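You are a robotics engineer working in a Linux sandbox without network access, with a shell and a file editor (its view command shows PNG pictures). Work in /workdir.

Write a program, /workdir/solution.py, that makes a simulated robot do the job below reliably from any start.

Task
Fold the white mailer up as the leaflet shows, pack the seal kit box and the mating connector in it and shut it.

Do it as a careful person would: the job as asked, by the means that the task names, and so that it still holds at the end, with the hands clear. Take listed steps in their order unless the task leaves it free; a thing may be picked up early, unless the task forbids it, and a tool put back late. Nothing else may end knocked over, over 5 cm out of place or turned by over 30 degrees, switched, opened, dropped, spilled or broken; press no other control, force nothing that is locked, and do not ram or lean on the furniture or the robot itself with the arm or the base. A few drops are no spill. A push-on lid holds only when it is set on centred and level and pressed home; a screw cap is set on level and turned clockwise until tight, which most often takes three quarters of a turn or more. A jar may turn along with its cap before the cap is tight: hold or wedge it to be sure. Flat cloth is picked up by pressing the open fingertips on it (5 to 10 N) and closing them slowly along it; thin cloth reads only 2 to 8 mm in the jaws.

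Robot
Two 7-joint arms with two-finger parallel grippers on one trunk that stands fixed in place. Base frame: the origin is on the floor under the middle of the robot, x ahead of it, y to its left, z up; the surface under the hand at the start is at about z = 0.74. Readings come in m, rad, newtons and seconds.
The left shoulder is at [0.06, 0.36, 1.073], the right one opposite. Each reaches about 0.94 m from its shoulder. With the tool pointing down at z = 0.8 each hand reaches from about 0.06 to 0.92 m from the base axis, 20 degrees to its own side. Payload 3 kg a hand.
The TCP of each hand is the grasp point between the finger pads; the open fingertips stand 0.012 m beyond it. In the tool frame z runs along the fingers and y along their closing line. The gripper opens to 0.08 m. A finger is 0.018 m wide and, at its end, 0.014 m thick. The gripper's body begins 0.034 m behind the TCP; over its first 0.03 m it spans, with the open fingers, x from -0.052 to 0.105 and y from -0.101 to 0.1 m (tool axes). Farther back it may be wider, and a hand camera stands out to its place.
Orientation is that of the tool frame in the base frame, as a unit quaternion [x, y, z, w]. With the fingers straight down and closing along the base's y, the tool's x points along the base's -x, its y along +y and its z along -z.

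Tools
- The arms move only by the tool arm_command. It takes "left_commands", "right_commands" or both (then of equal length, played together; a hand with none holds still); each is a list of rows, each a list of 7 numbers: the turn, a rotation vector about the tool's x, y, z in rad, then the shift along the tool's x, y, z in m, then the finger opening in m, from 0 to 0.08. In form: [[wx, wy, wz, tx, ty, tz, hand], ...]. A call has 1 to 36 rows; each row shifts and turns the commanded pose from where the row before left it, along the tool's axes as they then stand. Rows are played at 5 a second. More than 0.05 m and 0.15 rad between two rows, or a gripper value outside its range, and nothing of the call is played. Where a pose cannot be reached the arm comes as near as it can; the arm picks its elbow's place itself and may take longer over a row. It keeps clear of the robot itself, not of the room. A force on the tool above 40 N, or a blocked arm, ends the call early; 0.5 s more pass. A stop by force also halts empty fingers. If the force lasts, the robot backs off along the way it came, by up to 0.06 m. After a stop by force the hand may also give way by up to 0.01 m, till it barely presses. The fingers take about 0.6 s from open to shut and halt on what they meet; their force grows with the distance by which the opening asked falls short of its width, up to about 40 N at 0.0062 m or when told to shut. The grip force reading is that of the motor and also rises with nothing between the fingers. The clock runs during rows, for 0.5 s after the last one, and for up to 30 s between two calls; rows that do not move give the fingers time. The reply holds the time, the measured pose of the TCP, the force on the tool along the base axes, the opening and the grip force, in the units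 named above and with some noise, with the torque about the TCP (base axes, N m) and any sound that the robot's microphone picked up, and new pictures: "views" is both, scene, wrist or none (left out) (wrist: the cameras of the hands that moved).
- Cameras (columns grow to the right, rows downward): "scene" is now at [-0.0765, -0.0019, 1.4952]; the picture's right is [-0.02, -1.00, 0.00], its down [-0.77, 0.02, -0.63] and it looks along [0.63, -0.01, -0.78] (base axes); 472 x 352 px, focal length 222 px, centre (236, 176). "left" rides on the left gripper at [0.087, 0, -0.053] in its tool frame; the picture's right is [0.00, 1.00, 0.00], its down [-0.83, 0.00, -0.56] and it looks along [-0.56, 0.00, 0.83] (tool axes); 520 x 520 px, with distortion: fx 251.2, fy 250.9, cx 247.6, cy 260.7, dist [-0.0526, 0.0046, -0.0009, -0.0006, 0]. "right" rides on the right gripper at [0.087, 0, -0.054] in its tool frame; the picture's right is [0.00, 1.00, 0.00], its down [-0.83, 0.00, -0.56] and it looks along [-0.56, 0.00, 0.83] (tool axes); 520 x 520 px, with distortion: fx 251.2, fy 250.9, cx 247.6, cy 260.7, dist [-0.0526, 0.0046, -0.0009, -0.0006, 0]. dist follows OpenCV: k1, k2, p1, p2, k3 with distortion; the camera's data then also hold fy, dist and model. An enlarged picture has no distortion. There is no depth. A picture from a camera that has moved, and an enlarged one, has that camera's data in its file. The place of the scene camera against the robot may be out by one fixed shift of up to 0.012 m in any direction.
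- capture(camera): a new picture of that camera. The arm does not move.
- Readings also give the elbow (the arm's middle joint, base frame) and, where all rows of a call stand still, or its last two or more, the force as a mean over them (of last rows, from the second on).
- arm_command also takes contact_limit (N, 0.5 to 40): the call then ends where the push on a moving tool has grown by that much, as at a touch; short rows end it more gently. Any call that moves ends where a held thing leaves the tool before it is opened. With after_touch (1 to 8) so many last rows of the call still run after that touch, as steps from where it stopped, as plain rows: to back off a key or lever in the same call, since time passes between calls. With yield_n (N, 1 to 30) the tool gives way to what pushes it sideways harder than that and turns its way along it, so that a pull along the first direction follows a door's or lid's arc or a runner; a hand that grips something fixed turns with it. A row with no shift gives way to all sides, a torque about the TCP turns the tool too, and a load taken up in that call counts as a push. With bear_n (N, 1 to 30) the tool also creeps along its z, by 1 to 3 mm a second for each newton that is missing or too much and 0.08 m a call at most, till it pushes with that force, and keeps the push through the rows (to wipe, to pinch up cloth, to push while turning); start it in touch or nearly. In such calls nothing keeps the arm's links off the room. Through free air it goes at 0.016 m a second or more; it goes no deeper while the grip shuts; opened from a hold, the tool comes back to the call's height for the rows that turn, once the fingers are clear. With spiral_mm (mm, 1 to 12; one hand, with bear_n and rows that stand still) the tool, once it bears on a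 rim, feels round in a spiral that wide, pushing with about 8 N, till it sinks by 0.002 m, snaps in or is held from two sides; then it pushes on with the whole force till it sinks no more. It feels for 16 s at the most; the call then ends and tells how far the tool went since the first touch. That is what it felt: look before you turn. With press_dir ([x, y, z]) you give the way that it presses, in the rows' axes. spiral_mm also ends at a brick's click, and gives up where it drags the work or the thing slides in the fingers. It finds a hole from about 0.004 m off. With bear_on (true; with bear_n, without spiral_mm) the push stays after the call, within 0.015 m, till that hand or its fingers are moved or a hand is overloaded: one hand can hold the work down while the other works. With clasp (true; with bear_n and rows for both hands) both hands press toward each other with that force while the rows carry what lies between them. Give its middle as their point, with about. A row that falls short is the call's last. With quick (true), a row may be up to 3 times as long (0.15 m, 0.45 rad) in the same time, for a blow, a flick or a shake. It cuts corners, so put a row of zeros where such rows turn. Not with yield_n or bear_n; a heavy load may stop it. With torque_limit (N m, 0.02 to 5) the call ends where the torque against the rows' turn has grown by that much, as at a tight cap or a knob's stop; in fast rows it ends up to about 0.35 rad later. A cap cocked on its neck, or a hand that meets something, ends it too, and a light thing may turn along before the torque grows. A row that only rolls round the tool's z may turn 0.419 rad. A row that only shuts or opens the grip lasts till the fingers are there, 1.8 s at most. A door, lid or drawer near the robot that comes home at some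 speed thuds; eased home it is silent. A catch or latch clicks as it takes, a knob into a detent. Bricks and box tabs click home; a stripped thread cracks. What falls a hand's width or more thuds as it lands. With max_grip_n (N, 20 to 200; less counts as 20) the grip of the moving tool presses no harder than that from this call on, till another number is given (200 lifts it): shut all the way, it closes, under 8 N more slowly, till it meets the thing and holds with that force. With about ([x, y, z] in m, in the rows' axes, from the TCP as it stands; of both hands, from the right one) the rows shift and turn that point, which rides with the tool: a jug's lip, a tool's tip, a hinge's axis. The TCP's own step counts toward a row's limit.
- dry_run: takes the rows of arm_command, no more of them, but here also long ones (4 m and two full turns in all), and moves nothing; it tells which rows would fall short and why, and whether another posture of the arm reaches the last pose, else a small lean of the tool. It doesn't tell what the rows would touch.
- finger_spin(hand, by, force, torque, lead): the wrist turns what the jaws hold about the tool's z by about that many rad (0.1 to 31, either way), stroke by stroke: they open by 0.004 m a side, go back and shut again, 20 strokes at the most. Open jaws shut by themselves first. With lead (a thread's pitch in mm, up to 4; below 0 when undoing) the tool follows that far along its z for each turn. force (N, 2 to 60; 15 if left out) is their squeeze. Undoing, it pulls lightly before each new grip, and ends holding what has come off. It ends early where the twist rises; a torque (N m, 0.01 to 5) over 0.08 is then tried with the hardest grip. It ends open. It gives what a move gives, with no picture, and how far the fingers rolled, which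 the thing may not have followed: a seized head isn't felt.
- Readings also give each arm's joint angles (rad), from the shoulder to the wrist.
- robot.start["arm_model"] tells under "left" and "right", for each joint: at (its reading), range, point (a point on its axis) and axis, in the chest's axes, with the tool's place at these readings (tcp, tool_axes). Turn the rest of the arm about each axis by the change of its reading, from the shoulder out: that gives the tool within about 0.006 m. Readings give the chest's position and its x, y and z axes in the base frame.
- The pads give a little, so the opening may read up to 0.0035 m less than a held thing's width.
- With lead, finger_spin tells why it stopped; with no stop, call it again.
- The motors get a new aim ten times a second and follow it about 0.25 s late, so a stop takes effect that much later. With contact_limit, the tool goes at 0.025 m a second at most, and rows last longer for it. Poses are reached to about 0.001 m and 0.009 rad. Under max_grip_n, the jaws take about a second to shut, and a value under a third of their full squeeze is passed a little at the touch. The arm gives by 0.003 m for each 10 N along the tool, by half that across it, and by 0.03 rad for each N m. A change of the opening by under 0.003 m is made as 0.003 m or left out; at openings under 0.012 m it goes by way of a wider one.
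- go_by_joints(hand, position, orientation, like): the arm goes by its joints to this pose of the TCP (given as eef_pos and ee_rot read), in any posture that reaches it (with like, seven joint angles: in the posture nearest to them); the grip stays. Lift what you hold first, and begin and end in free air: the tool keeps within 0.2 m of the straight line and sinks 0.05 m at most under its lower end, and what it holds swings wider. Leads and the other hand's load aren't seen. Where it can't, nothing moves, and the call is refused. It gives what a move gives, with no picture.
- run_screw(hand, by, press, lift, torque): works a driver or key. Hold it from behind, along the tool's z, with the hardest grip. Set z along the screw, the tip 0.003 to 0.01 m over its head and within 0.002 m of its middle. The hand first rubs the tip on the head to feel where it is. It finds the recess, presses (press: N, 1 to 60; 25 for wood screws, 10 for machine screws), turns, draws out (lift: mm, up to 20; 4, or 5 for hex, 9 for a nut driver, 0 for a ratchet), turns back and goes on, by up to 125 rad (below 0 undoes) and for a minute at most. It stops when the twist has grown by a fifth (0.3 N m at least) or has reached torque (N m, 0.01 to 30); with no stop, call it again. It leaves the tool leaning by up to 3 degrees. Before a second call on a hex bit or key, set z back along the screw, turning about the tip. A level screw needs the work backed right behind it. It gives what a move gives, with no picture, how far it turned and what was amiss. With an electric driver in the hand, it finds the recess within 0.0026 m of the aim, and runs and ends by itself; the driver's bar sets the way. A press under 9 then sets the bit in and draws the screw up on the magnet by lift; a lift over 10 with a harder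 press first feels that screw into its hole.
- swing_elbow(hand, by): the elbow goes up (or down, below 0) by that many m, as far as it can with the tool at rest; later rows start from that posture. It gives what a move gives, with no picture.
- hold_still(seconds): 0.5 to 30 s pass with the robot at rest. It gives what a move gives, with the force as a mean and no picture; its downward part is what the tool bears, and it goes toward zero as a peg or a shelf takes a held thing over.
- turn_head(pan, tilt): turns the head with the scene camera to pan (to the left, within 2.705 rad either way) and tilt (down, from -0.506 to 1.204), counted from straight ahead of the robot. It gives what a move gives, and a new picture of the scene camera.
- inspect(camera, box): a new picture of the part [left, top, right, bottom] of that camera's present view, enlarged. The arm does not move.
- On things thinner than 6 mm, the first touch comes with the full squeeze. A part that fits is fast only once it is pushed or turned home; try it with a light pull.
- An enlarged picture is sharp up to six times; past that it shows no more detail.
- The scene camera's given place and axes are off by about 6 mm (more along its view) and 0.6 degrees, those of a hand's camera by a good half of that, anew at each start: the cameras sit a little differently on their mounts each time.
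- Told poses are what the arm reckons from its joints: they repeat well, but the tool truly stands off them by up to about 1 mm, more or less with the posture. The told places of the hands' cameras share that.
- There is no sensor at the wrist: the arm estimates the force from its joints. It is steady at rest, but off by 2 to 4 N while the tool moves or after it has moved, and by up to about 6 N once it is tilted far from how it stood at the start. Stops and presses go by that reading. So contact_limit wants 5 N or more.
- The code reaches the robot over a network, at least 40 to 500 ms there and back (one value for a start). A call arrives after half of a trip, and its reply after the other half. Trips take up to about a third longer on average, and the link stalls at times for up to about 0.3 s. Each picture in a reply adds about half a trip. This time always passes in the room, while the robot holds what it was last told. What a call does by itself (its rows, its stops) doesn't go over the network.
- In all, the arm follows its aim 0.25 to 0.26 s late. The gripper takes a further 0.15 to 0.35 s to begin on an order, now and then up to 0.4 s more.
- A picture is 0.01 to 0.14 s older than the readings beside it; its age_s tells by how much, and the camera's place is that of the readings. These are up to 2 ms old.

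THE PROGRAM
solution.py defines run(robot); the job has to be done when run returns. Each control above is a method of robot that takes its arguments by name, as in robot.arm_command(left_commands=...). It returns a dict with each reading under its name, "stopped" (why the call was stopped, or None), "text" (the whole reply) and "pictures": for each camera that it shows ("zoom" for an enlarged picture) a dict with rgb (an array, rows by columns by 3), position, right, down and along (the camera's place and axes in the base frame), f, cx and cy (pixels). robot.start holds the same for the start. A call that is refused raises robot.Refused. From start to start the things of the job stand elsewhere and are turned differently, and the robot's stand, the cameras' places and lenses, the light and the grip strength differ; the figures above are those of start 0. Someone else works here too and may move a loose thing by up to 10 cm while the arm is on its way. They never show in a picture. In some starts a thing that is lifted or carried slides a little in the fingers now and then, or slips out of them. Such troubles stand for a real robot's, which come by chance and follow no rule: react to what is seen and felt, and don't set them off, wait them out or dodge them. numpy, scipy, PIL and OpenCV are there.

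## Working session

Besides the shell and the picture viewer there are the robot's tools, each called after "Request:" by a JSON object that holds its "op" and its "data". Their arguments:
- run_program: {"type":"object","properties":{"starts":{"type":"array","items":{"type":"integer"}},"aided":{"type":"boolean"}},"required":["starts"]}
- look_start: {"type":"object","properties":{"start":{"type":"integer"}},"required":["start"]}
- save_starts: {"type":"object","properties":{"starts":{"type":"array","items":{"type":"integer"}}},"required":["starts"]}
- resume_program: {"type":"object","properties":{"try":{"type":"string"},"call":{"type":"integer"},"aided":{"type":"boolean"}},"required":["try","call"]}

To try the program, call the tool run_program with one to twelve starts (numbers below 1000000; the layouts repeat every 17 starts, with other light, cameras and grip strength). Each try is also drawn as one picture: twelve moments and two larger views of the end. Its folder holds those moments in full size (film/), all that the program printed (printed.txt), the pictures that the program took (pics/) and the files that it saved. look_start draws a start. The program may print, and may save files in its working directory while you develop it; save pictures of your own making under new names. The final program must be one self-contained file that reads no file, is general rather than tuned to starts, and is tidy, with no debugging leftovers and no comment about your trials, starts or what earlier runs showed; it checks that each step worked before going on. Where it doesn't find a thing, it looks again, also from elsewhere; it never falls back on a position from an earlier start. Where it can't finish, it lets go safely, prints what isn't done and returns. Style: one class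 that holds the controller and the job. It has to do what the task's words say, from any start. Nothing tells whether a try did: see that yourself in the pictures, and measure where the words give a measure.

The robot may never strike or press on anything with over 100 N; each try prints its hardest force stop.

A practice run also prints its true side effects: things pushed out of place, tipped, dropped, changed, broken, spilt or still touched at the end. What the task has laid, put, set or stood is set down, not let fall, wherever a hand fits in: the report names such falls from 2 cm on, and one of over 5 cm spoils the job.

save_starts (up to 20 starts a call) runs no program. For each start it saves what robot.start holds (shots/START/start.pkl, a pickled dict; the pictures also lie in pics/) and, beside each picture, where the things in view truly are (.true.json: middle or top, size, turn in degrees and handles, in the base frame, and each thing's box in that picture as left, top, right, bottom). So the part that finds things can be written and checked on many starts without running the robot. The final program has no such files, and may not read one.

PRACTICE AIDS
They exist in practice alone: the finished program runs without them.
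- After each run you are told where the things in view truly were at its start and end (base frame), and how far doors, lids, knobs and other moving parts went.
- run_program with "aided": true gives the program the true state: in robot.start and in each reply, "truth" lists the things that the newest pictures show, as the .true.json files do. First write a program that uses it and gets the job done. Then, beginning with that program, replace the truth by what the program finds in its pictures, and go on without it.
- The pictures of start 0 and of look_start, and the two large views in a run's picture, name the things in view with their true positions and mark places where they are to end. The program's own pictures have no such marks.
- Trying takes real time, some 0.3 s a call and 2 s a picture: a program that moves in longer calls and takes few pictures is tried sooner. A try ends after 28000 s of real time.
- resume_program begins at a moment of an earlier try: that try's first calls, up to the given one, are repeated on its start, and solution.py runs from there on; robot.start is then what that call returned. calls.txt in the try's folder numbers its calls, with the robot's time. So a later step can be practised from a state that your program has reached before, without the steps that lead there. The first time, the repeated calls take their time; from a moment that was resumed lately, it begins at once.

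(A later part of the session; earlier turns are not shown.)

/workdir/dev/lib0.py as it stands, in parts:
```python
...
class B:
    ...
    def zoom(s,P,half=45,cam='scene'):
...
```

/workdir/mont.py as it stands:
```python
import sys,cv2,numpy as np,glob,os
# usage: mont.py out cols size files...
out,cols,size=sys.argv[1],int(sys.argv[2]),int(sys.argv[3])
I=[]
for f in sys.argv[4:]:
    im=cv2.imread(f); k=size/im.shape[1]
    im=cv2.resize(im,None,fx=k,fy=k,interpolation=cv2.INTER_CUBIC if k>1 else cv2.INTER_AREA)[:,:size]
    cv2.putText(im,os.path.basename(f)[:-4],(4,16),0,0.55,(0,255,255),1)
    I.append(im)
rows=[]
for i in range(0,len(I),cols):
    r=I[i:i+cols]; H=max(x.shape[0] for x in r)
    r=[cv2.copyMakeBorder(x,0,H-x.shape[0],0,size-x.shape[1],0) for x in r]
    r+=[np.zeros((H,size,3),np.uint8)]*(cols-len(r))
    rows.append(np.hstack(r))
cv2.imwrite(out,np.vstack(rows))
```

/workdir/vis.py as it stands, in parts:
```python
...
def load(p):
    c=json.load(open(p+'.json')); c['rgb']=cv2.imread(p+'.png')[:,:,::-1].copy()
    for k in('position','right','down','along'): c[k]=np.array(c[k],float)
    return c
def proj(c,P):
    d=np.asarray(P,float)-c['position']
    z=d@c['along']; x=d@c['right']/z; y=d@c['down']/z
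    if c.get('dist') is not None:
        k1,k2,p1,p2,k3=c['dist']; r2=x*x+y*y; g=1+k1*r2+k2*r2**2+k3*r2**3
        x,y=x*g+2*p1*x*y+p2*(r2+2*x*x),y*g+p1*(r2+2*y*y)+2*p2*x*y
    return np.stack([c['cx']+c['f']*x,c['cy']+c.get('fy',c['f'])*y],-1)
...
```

View /workdir/pics/b.png

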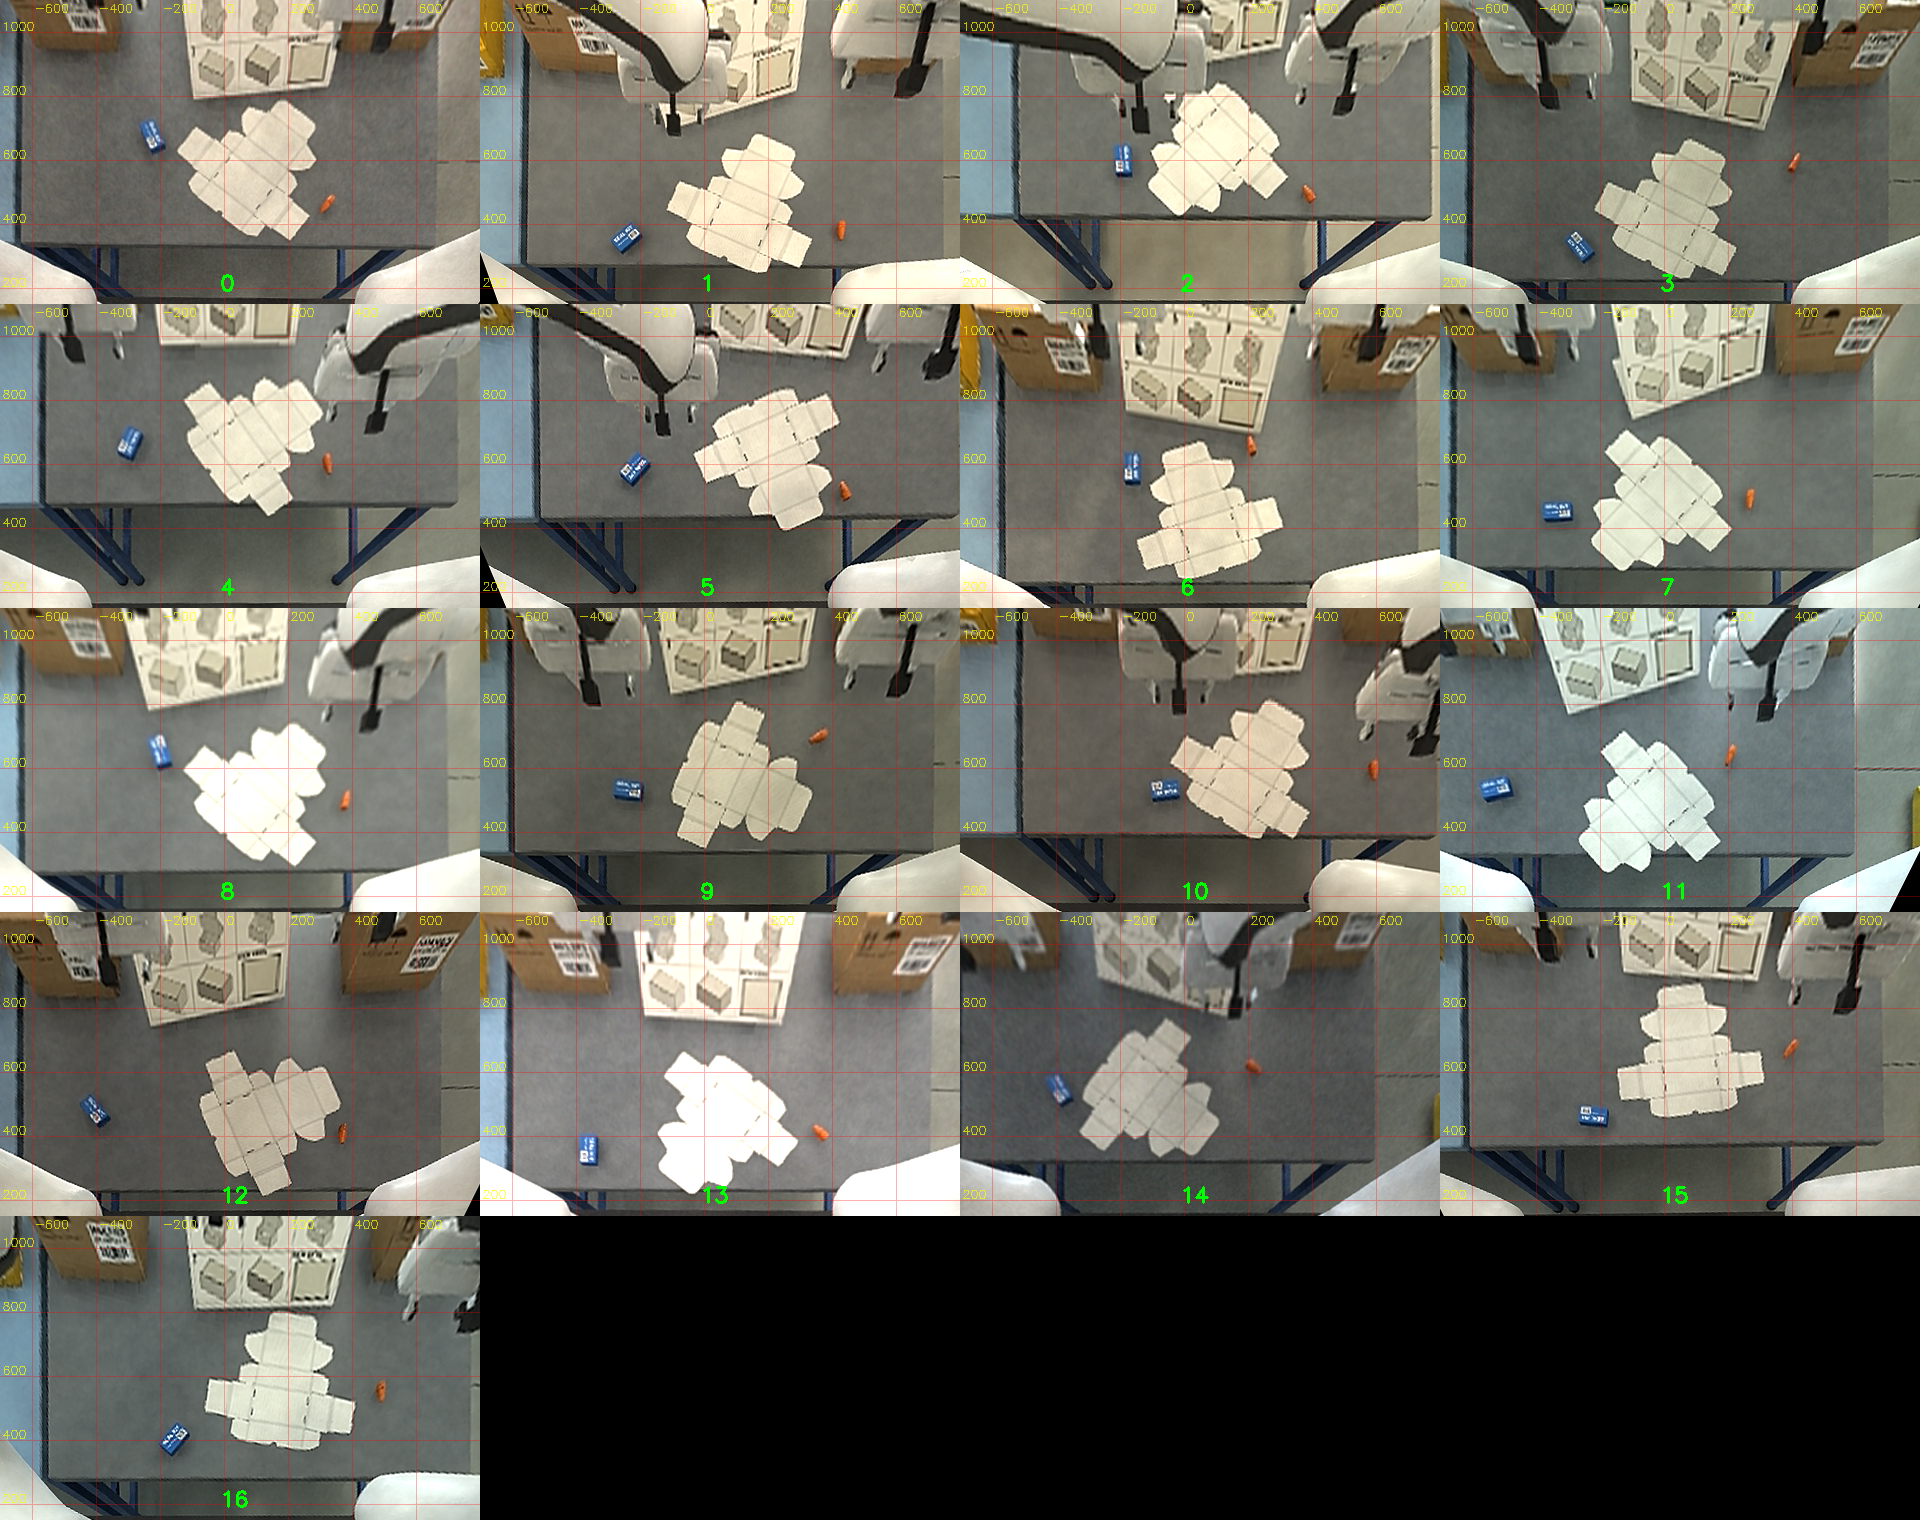

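```bash
cd /workdir && cat > t.py <<'E'
from vis import *
import glob
ims=[]
for s in range(17):
  for cam in ('left','right'):
    c=load(f'shots/{s}/pics/000_{cam}')
    d=json.load(open(f'shots/{s}/pics/000_{cam}.true.json')); d=d if isinstance(d,list) else d['things']
    for t in d:
        if t['name'] in ('seal kit box','mating connector'):
            p=proj(c,t['centre'])
            if 30<p[0]<490 and 30<p[1]<490:
                im=c['rgb'][int(p[1])-30:int(p[1])+30,int(p[0])-30:int(p[0])+30] if t['name'][0]=='m' else c['rgb'][max(0,int(p[1])-45):int(p[1])+45,max(0,int(p[0])-45):int(p[0])+45]
                im=cv2.resize(im,(240,240),interpolation=cv2.INTER_CUBIC); cv2.putText(im,f"{s} {t['yaw']:.0f}",(2,16),0,0.6,(255,255,0),1); ims.append(im)
n=len(ims); print(n); ims+=[ims[0]*0]*(-n%7)
cv2.imwrite('pics/b.png',np.vstack([np.hstack(ims[i:i+7]) for i in range(0,len(ims),7)])[:,:,::-1])
E
python3 t.py; python3 -c "
import json,glob,cv2
f=sorted(glob.glob('/workdir/runs/052_start12/pics/*zoom.png'))[-1]; print(cv2.imread(f).shape, open(f[:-3]+'json').read()[:600])
for s in range(17):
    c=json.load(open(f'/workdir/shots/{s}/pics/000_scene.json')); print(s,c['position'],round(c['f']),end=' | ')
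"
```

```text
29
(352, 472, 3) {"position": [-0.082, 0.0091, 1.4892], "right": [0.1103, -0.9939, 0.0], "down": [-0.8127, -0.0902, -0.5757], "along": [0.5722, 0.0635, -0.8177], "f": 993.3, "cx": 156.2, "cy": 276.9, "age_s": 0.04}
0 [-0.0765, -0.0019, 1.4952] 222 | 1 [-0.0853, -0.0106, 1.4859] 245 | 2 [-0.0737, -0.0071, 1.4995] 201 | 3 [-0.0827, -0.009, 1.4884] 203 | 4 [-0.0729, 0.0019, 1.5001] 201 | 5 [-0.0764, -0.0189, 1.498] 221 | 6 [-0.0805, -0.014, 1.4917] 178 | 7 [-0.0789, 0.0103, 1.4928] 194 | 8 [-0.0797, -0.014, 1.4926] 182 | 9 [-0.0737, -0.0042, 1.499] 197 | 10 [-0.0713, -0.0151, 1.5043] 195 | 11 [-0.0775, 0.0132, 1.4952] 210 | 12 [-0.082, 0.0091, 1.4892] 212 | 13 [-0.0833, -0.0029, 1.4872] 189 | 14 [-0.0759, 0.0149, 1.4976] 176 | 15 [-0.0762, -0.014, 1.497] 210 | 16 [-0.0845, -0.0217, 1.4891] 196 | 
```

View /workdir/pics/b.png

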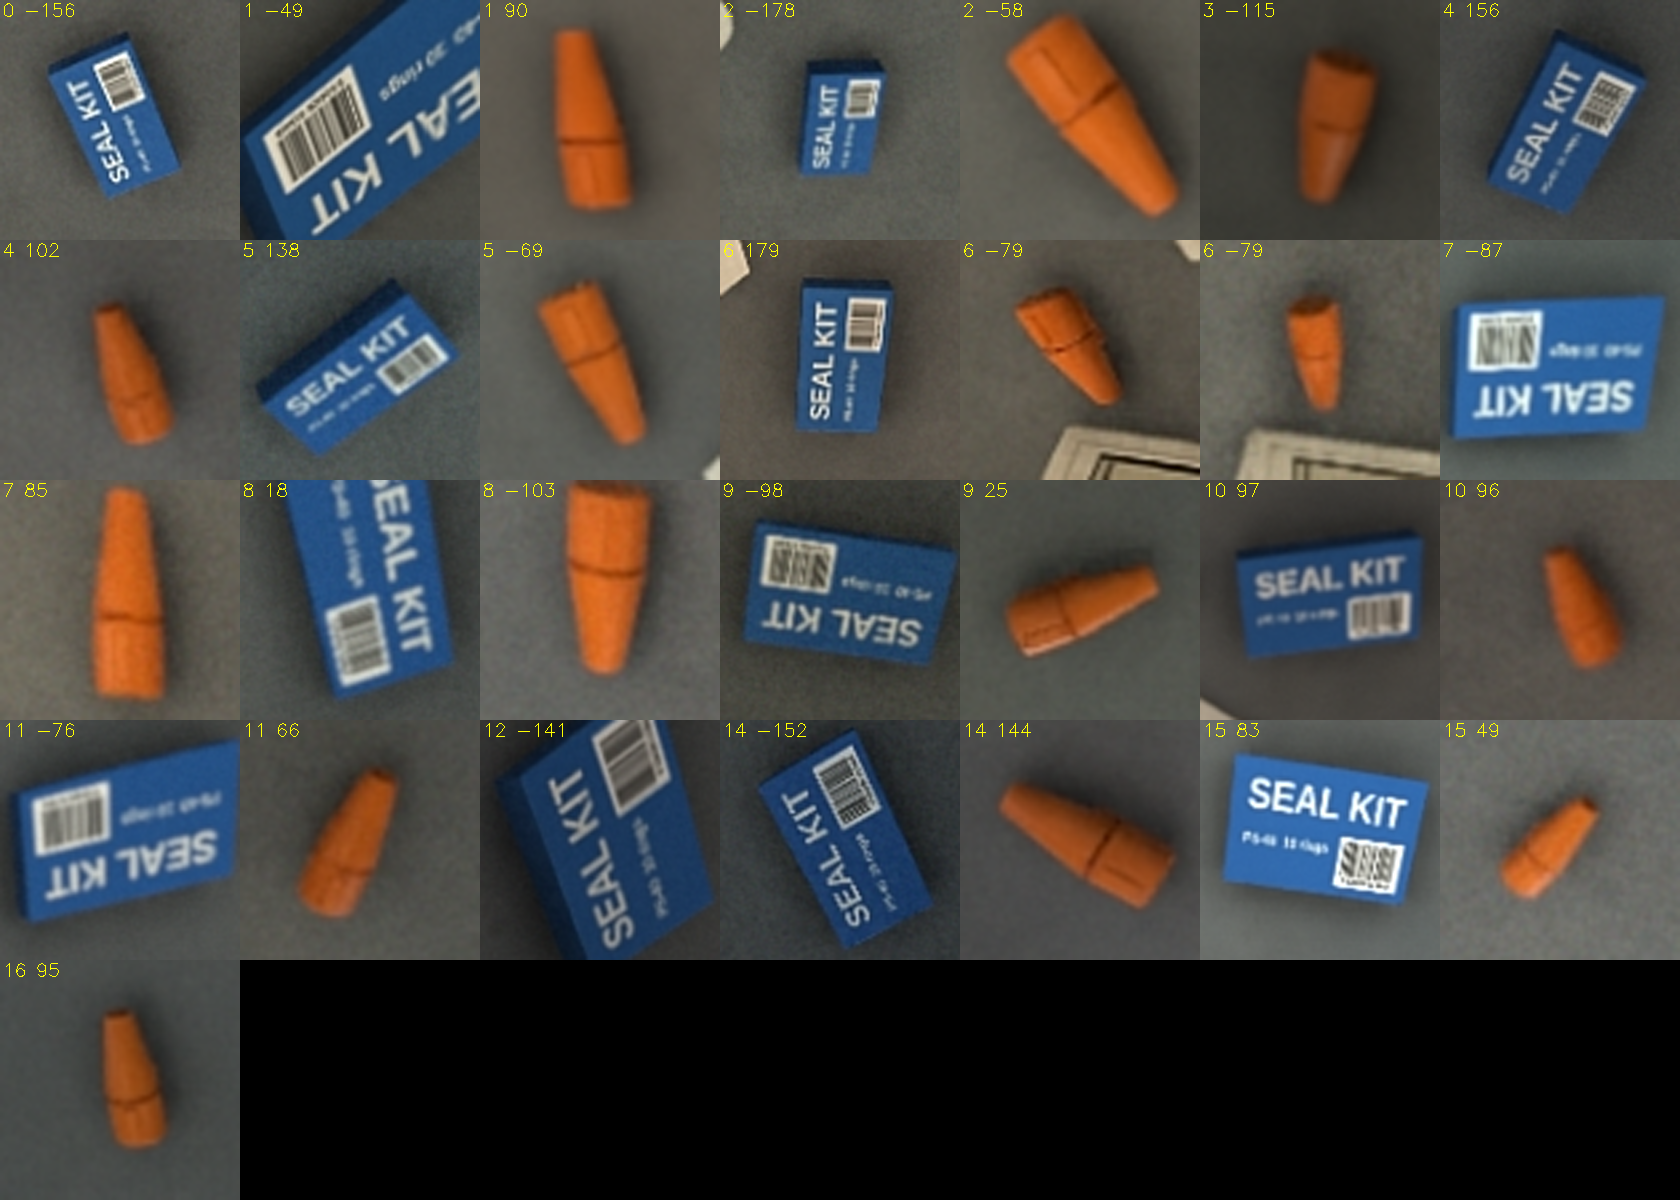

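```bash
cd /workdir && ls runs/028_start12/pics | head -20; python3 mont.py pics/b.png 3 630 $(ls runs/025_start12/pics/*zoom.png | sed -n '1p') $(ls runs/028_start12/pics/*zoom.png | tail -1) $(ls runs/032_start12/pics/*zoom.png | sed -n '1p;3p') $(ls runs/039_start12/pics/*zoom.png | tail -1) $(ls runs/040_start12/pics/*zoom.png | tail -1)
```

```text
037_scene.json
037_scene.png
051_scene.json
051_scene.png
052_zoom.json
052_zoom.png
057_zoom.json
057_zoom.png
```

View /workdir/pics/b.png

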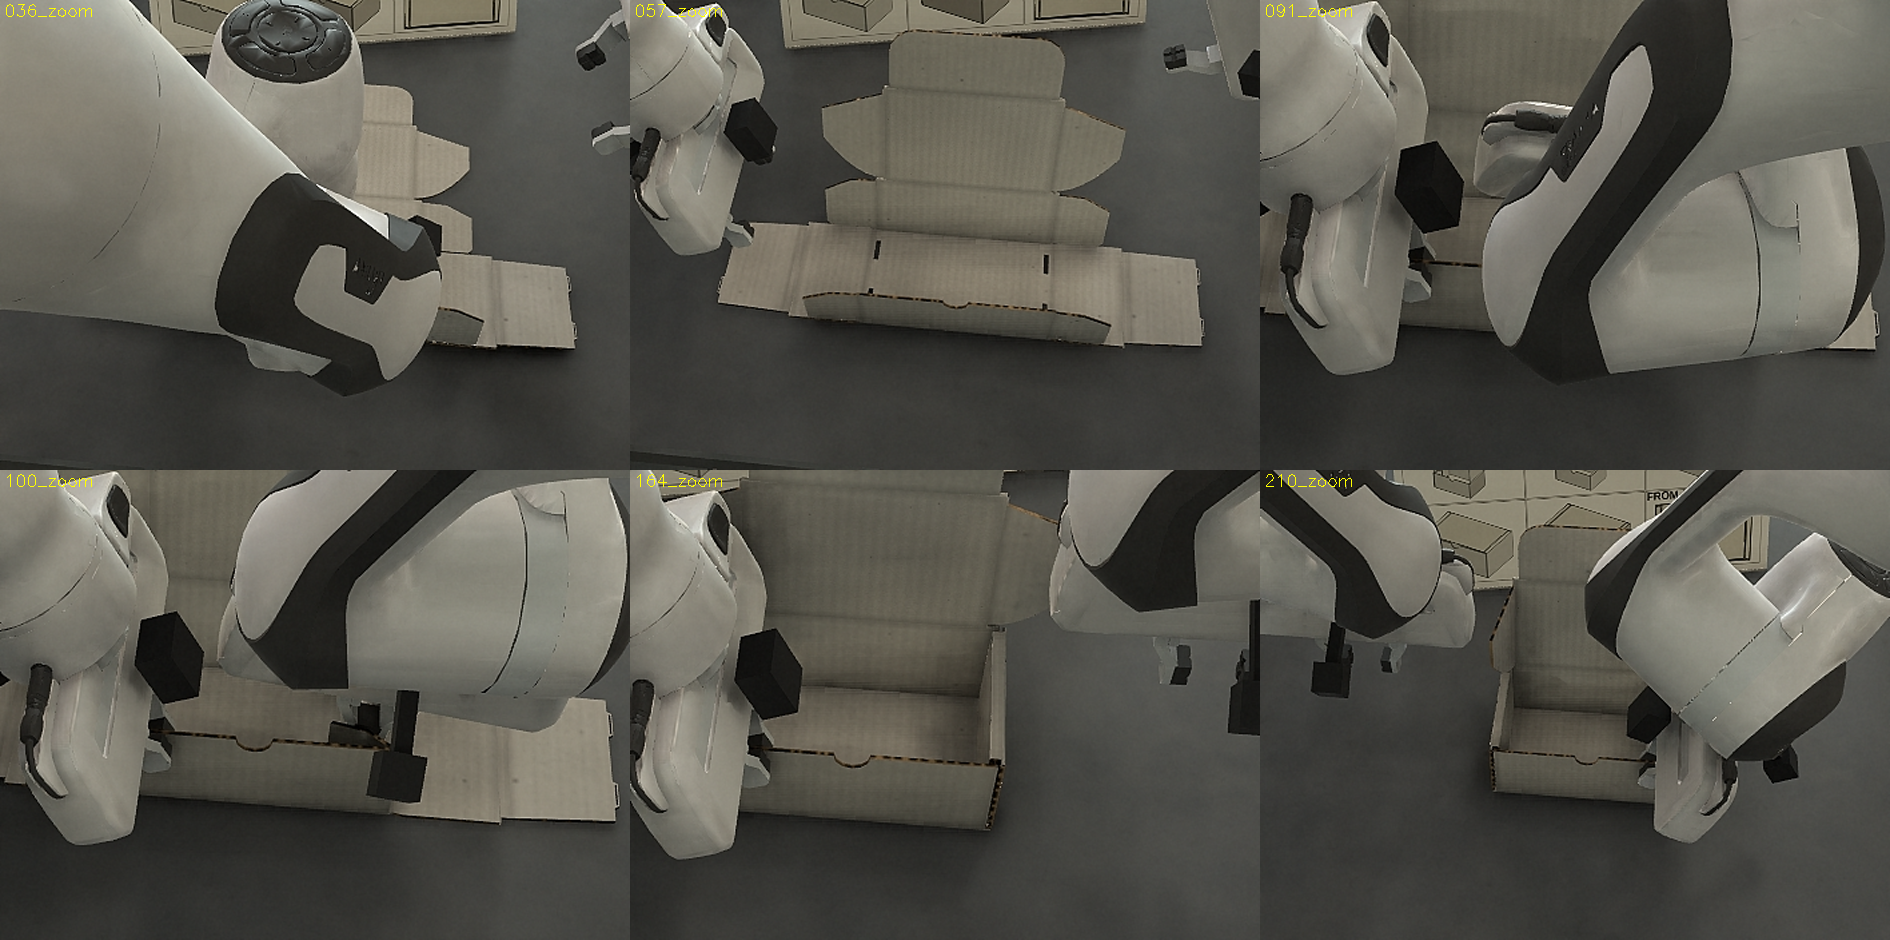

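```bash
cd /workdir && for r in 038 039 040; do echo == $r; grep -v '^\s*$' runs/${r}_start12/printed.txt | grep -E "seat|gap|z=|roll|cycle|press" | grep -v peek | sed -E 's/ (llw|lid|tf)=[-0-9.]+//g' | cut -c1-230 | head -48; done; sed -n '/^def steps/,$p' runs/038_start12/solution.py
```

```text
== 038
      z=25.8 grip=2
      z=24.3 grip=0
      z=24.3 grip=16
      z=23.8 grip=1
      z=23.9 grip=14
      z=23.6 grip=0
      z=23.8 grip=15
      z=23.7 grip=0
      z=23.8 grip=12
== 039
[383] gap 7 r: e=[ 0.8 -0.1  0. ] F=[ 5 -2 20] g=10.9 | bw=81.6 fw=87.8 rbe=89.9 rfe=89.5 riw=108.2 row=89.8 rwt=69.5 off(-1,0,0)
      z=23.8 grip=19
[385] gap 0 r: e=[ 1.2 -0.2 -0.1] F=[ 5  0 20] g=9.2 | bw=81.9 fw=87.9 rbe=89.9 rfe=89.8 riw=110.0 row=90.3 rwt=70.0 off(-1,0,0)
      z=23.7 grip=40
[387] gap 11 r: e=[ 0.1 -0.  -0.8] F=[ 2 -1 18] g=11.3 | bw=82.4 fw=87.9 rbe=89.9 rfe=89.9 riw=100.7 row=90.4 rwt=78.6 off(-1,0,0)
      z=23.0 grip=0
[389] gap 0 r: e=[ 0.9  0.1 -1.1] F=[ 5 -2 17] g=9.4 | bw=83.9 fw=88.0 rbe=89.9 rfe=89.8 riw=99.9 row=90.3 rwt=80.5 off(-1,0,0) heard: click, click
      z=22.7 grip=41
[391] gap 11 r: e=[ 0.1  0.3 -2.3] F=[ 3 -2 21] g=11.4 | bw=86.7 fw=88.0 rbe=90.0 rfe=90.0 riw=90.8 row=90.4 rwt=89.6 off(-1,0,0)
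      z=21.5 grip=0
== 040
[420] ear l: e=[ 1.1  0.5 -0.4] F=[2 1 1] g=0.0 | bw=89.6 fw=89.4 lbe=103.5 rbe=89.5 rfe=89.5 riw=90.9 row=89.6 rwt=88.4 off(-0,0,0) z=2 tilt=1
[479] under l: e=[ 1.1 -0.4 -1. ] F=[-3  1  1] g=0.0 | bw=88.0 fw=88.0 rbe=89.5 rfe=89.5 riw=91.1 row=89.6 rwt=88.3 off(-1,0,0) z=8 tilt=5
[481] down r: e=[-0.6  0.2 -0.8] F=[-2  0  0] g=2.8 l: e=[ 1.1 -0.5 -1.5] F=[ 0 -1 -1] g=0.0 | bw=88.0 fw=88.0 lbe=85.3 lfe=90.1 liw=7.5 low=14.5 lwt=8.3 rbe=89.5 rfe=89.5 riw=91.1 row=89.6 rwt=88.3 off(0,1,-0) z=2 tilt=1
[487] up l: e=[ 1.8 -0.2 -0.1] F=[2 0 1] g=0.0 | fw=89.1 lbe=89.4 lfe=90.1 liw=3.8 low=89.5 lwt=4.8 rbe=89.5 rfe=89.5 riw=91.1 row=89.6 rwt=88.3 off(0,0,-0) z=2 tilt=2
[493] roll l: e=[-2.6  0.2  4.4] F=[-5 -5 12] g=20.3 | fw=87.6 lbe=89.4 lfe=89.4 liw=68.9 low=89.1 lwt=93.9 rbe=89.5 rfe=89.5 riw=91.1 row=89.6 rwt=88.2 off(2,1,0)
[495] seat 0 l: e=[-2.4  0.2  4.5] F=[-4 -7 20] g=19.9 | fw=87.6 lbe=89.4 lfe=89.4 liw=71.2 low=89.1 lwt=92.3 rbe=89.5 rfe=89.5 riw=91.1 row=89.6 rwt=88.2 off(2,1,0)
      z=29.5
[497] seat 11 l: e=[-2.3  0.3  4.5] F=[-3 -8 22] g=19.6 | fw=87.5 lbe=89.4 lfe=89.4 liw=72.6 low=89.1 lwt=91.3 rbe=89.5 rfe=89.5 riw=91.1 row=89.6 rwt=88.2 off(2,1,0)
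      z=29.5
[499] seat 0 l: e=[-2.4  0.5  4.6] F=[-4 -7 19] g=19.0 | fw=87.5 lbe=89.5 lfe=89.5 liw=77.2 low=89.7 lwt=87.4 rbe=89.5 rfe=89.5 riw=91.1 row=89.6 rwt=88.2 off(2,1,0)
      z=29.6
[502] seat 11 l: e=[-2.3  0.6  4.6] F=[-3 -7 19] g=18.6 | fw=87.5 lbe=89.5 lfe=89.5 liw=79.2 low=89.7 lwt=85.9 rbe=89.5 rfe=89.5 riw=91.1 row=89.6 rwt=88.2 off(2,1,0)
      z=29.6
[504] seat 36 l: e=[ 0.7  0.5 -2.7] F=[ 2 -7 21] g=35.8 | fw=87.7 lbe=89.4 lfe=89.4 liw=74.0 low=89.0 lwt=90.2 rbe=89.5 rfe=89.5 riw=91.1 row=89.6 rwt=88.2 off(0,0,-0)
      z=22.3
[507] seat 0 l: e=[-2.9  1.3 -2. ] F=[-6  0 18] g=19.4 | fw=87.7 lbe=89.4 lfe=89.4 liw=83.6 low=89.0 lwt=83.5 rbe=89.5 rfe=89.5 riw=91.1 row=89.6 rwt=88.2 off(1,1,-0)
      z=23.0
[509] seat 11 l: e=[-2.5  1.2 -1.6] F=[-4 -5 18] g=17.8 | fw=87.7 lbe=89.4 lfe=89.4 liw=89.4 low=89.1 lwt=79.6 rbe=89.5 rfe=89.5 riw=91.1 row=89.6 rwt=88.2 off(1,1,-0)
      z=23.4
[511] seat 0 l: e=[-1.5  1.  -1.2] F=[-4  1 17] g=15.4 | fw=87.8 lbe=89.4 lfe=89.4 liw=97.1 low=89.3 lwt=74.7 rbe=89.5 rfe=89.5 riw=91.1 row=89.6 rwt=88.2 off(1,0,-0)
      z=23.8
[513] seat 11 l: e=[-1.1  1.2 -1. ] F=[-4 -5 24] g=14.3 | fw=87.8 lbe=89.4 lfe=89.4 liw=100.5 low=89.4 lwt=72.7 rbe=89.5 rfe=89.5 riw=91.1 row=89.6 rwt=88.2 off(1,0,-0)
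      z=24.0
[516] seat 36 l: e=[-0.9  1.6 -1.3] F=[-5 -3 18] g=36.2 | fw=87.8 lbe=89.4 lfe=89.4 liw=99.5 low=89.3 lwt=73.5 rbe=89.5 rfe=89.5 riw=91.1 row=89.6 rwt=88.2 off(1,1,-0)
      z=23.7
[518] seat 0 l: e=[ 0.5  1.5 -0.9] F=[ 0 -3 23] g=9.2 | fw=87.8 lbe=89.5 lfe=89.5 liw=107.7 low=90.0 lwt=72.5 rbe=89.5 rfe=89.5 riw=91.1 row=89.6 rwt=88.2 off(0,1,-0)
      z=24.1
[520] seat 11 l: e=[-0.1  1.2 -2.9] F=[-2 -3 18] g=11.2 | fw=88.0 lbe=89.5 lfe=89.5 liw=90.3 low=89.6 lwt=90.1 rbe=89.5 rfe=89.5 riw=91.1 row=89.6 rwt=88.2 off(0,1,-0) heard: click, click
      z=22.1
def steps(j):
    j.choose(1); j.locate()
    j.box = rigid(turn('z', -90), (520, 20, TABLE))
    A, B = j.first, j.second
    j.gap[A] = 0; j.gap[B] = 16
    hand = B
    def say(): print('      z=%.1f grip=%.0f' % (j.local(j.pose(hand))[2, 3] - 12, j.last[hand + '_grip_force']))
    j.move({hand: [jaws((74, 25), (90, 25)), None]}, 30, tag='at', strict=False); say()
    for k in range(4):
        j.move({hand: [36, None, None, None, None]}, 30, tag='open', strict=False, bear_n=20); say()
        j.move({hand: [10, None, None, None, None]}, 30, tag='close', strict=False, bear_n=20); say()
    j.peek((80, 0, 60), 20)
    j.aim[hand] = j.pose(hand)
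    j.move({hand: [30, None, None, None]}, tag='open', strict=False)
    j.move({hand: [shift(0, 0, 60) @ jaws((80, 27), (90, 27))[0]]}, tag='free', strict=False)
    j.move({hand: [shift(120, 0, 80) @ jaws((80, 27), (90, 27))[0]]}, tag='free')
    j.peek((70, 0, 60), 45)
def run(robot): main(Job(robot), steps)
```

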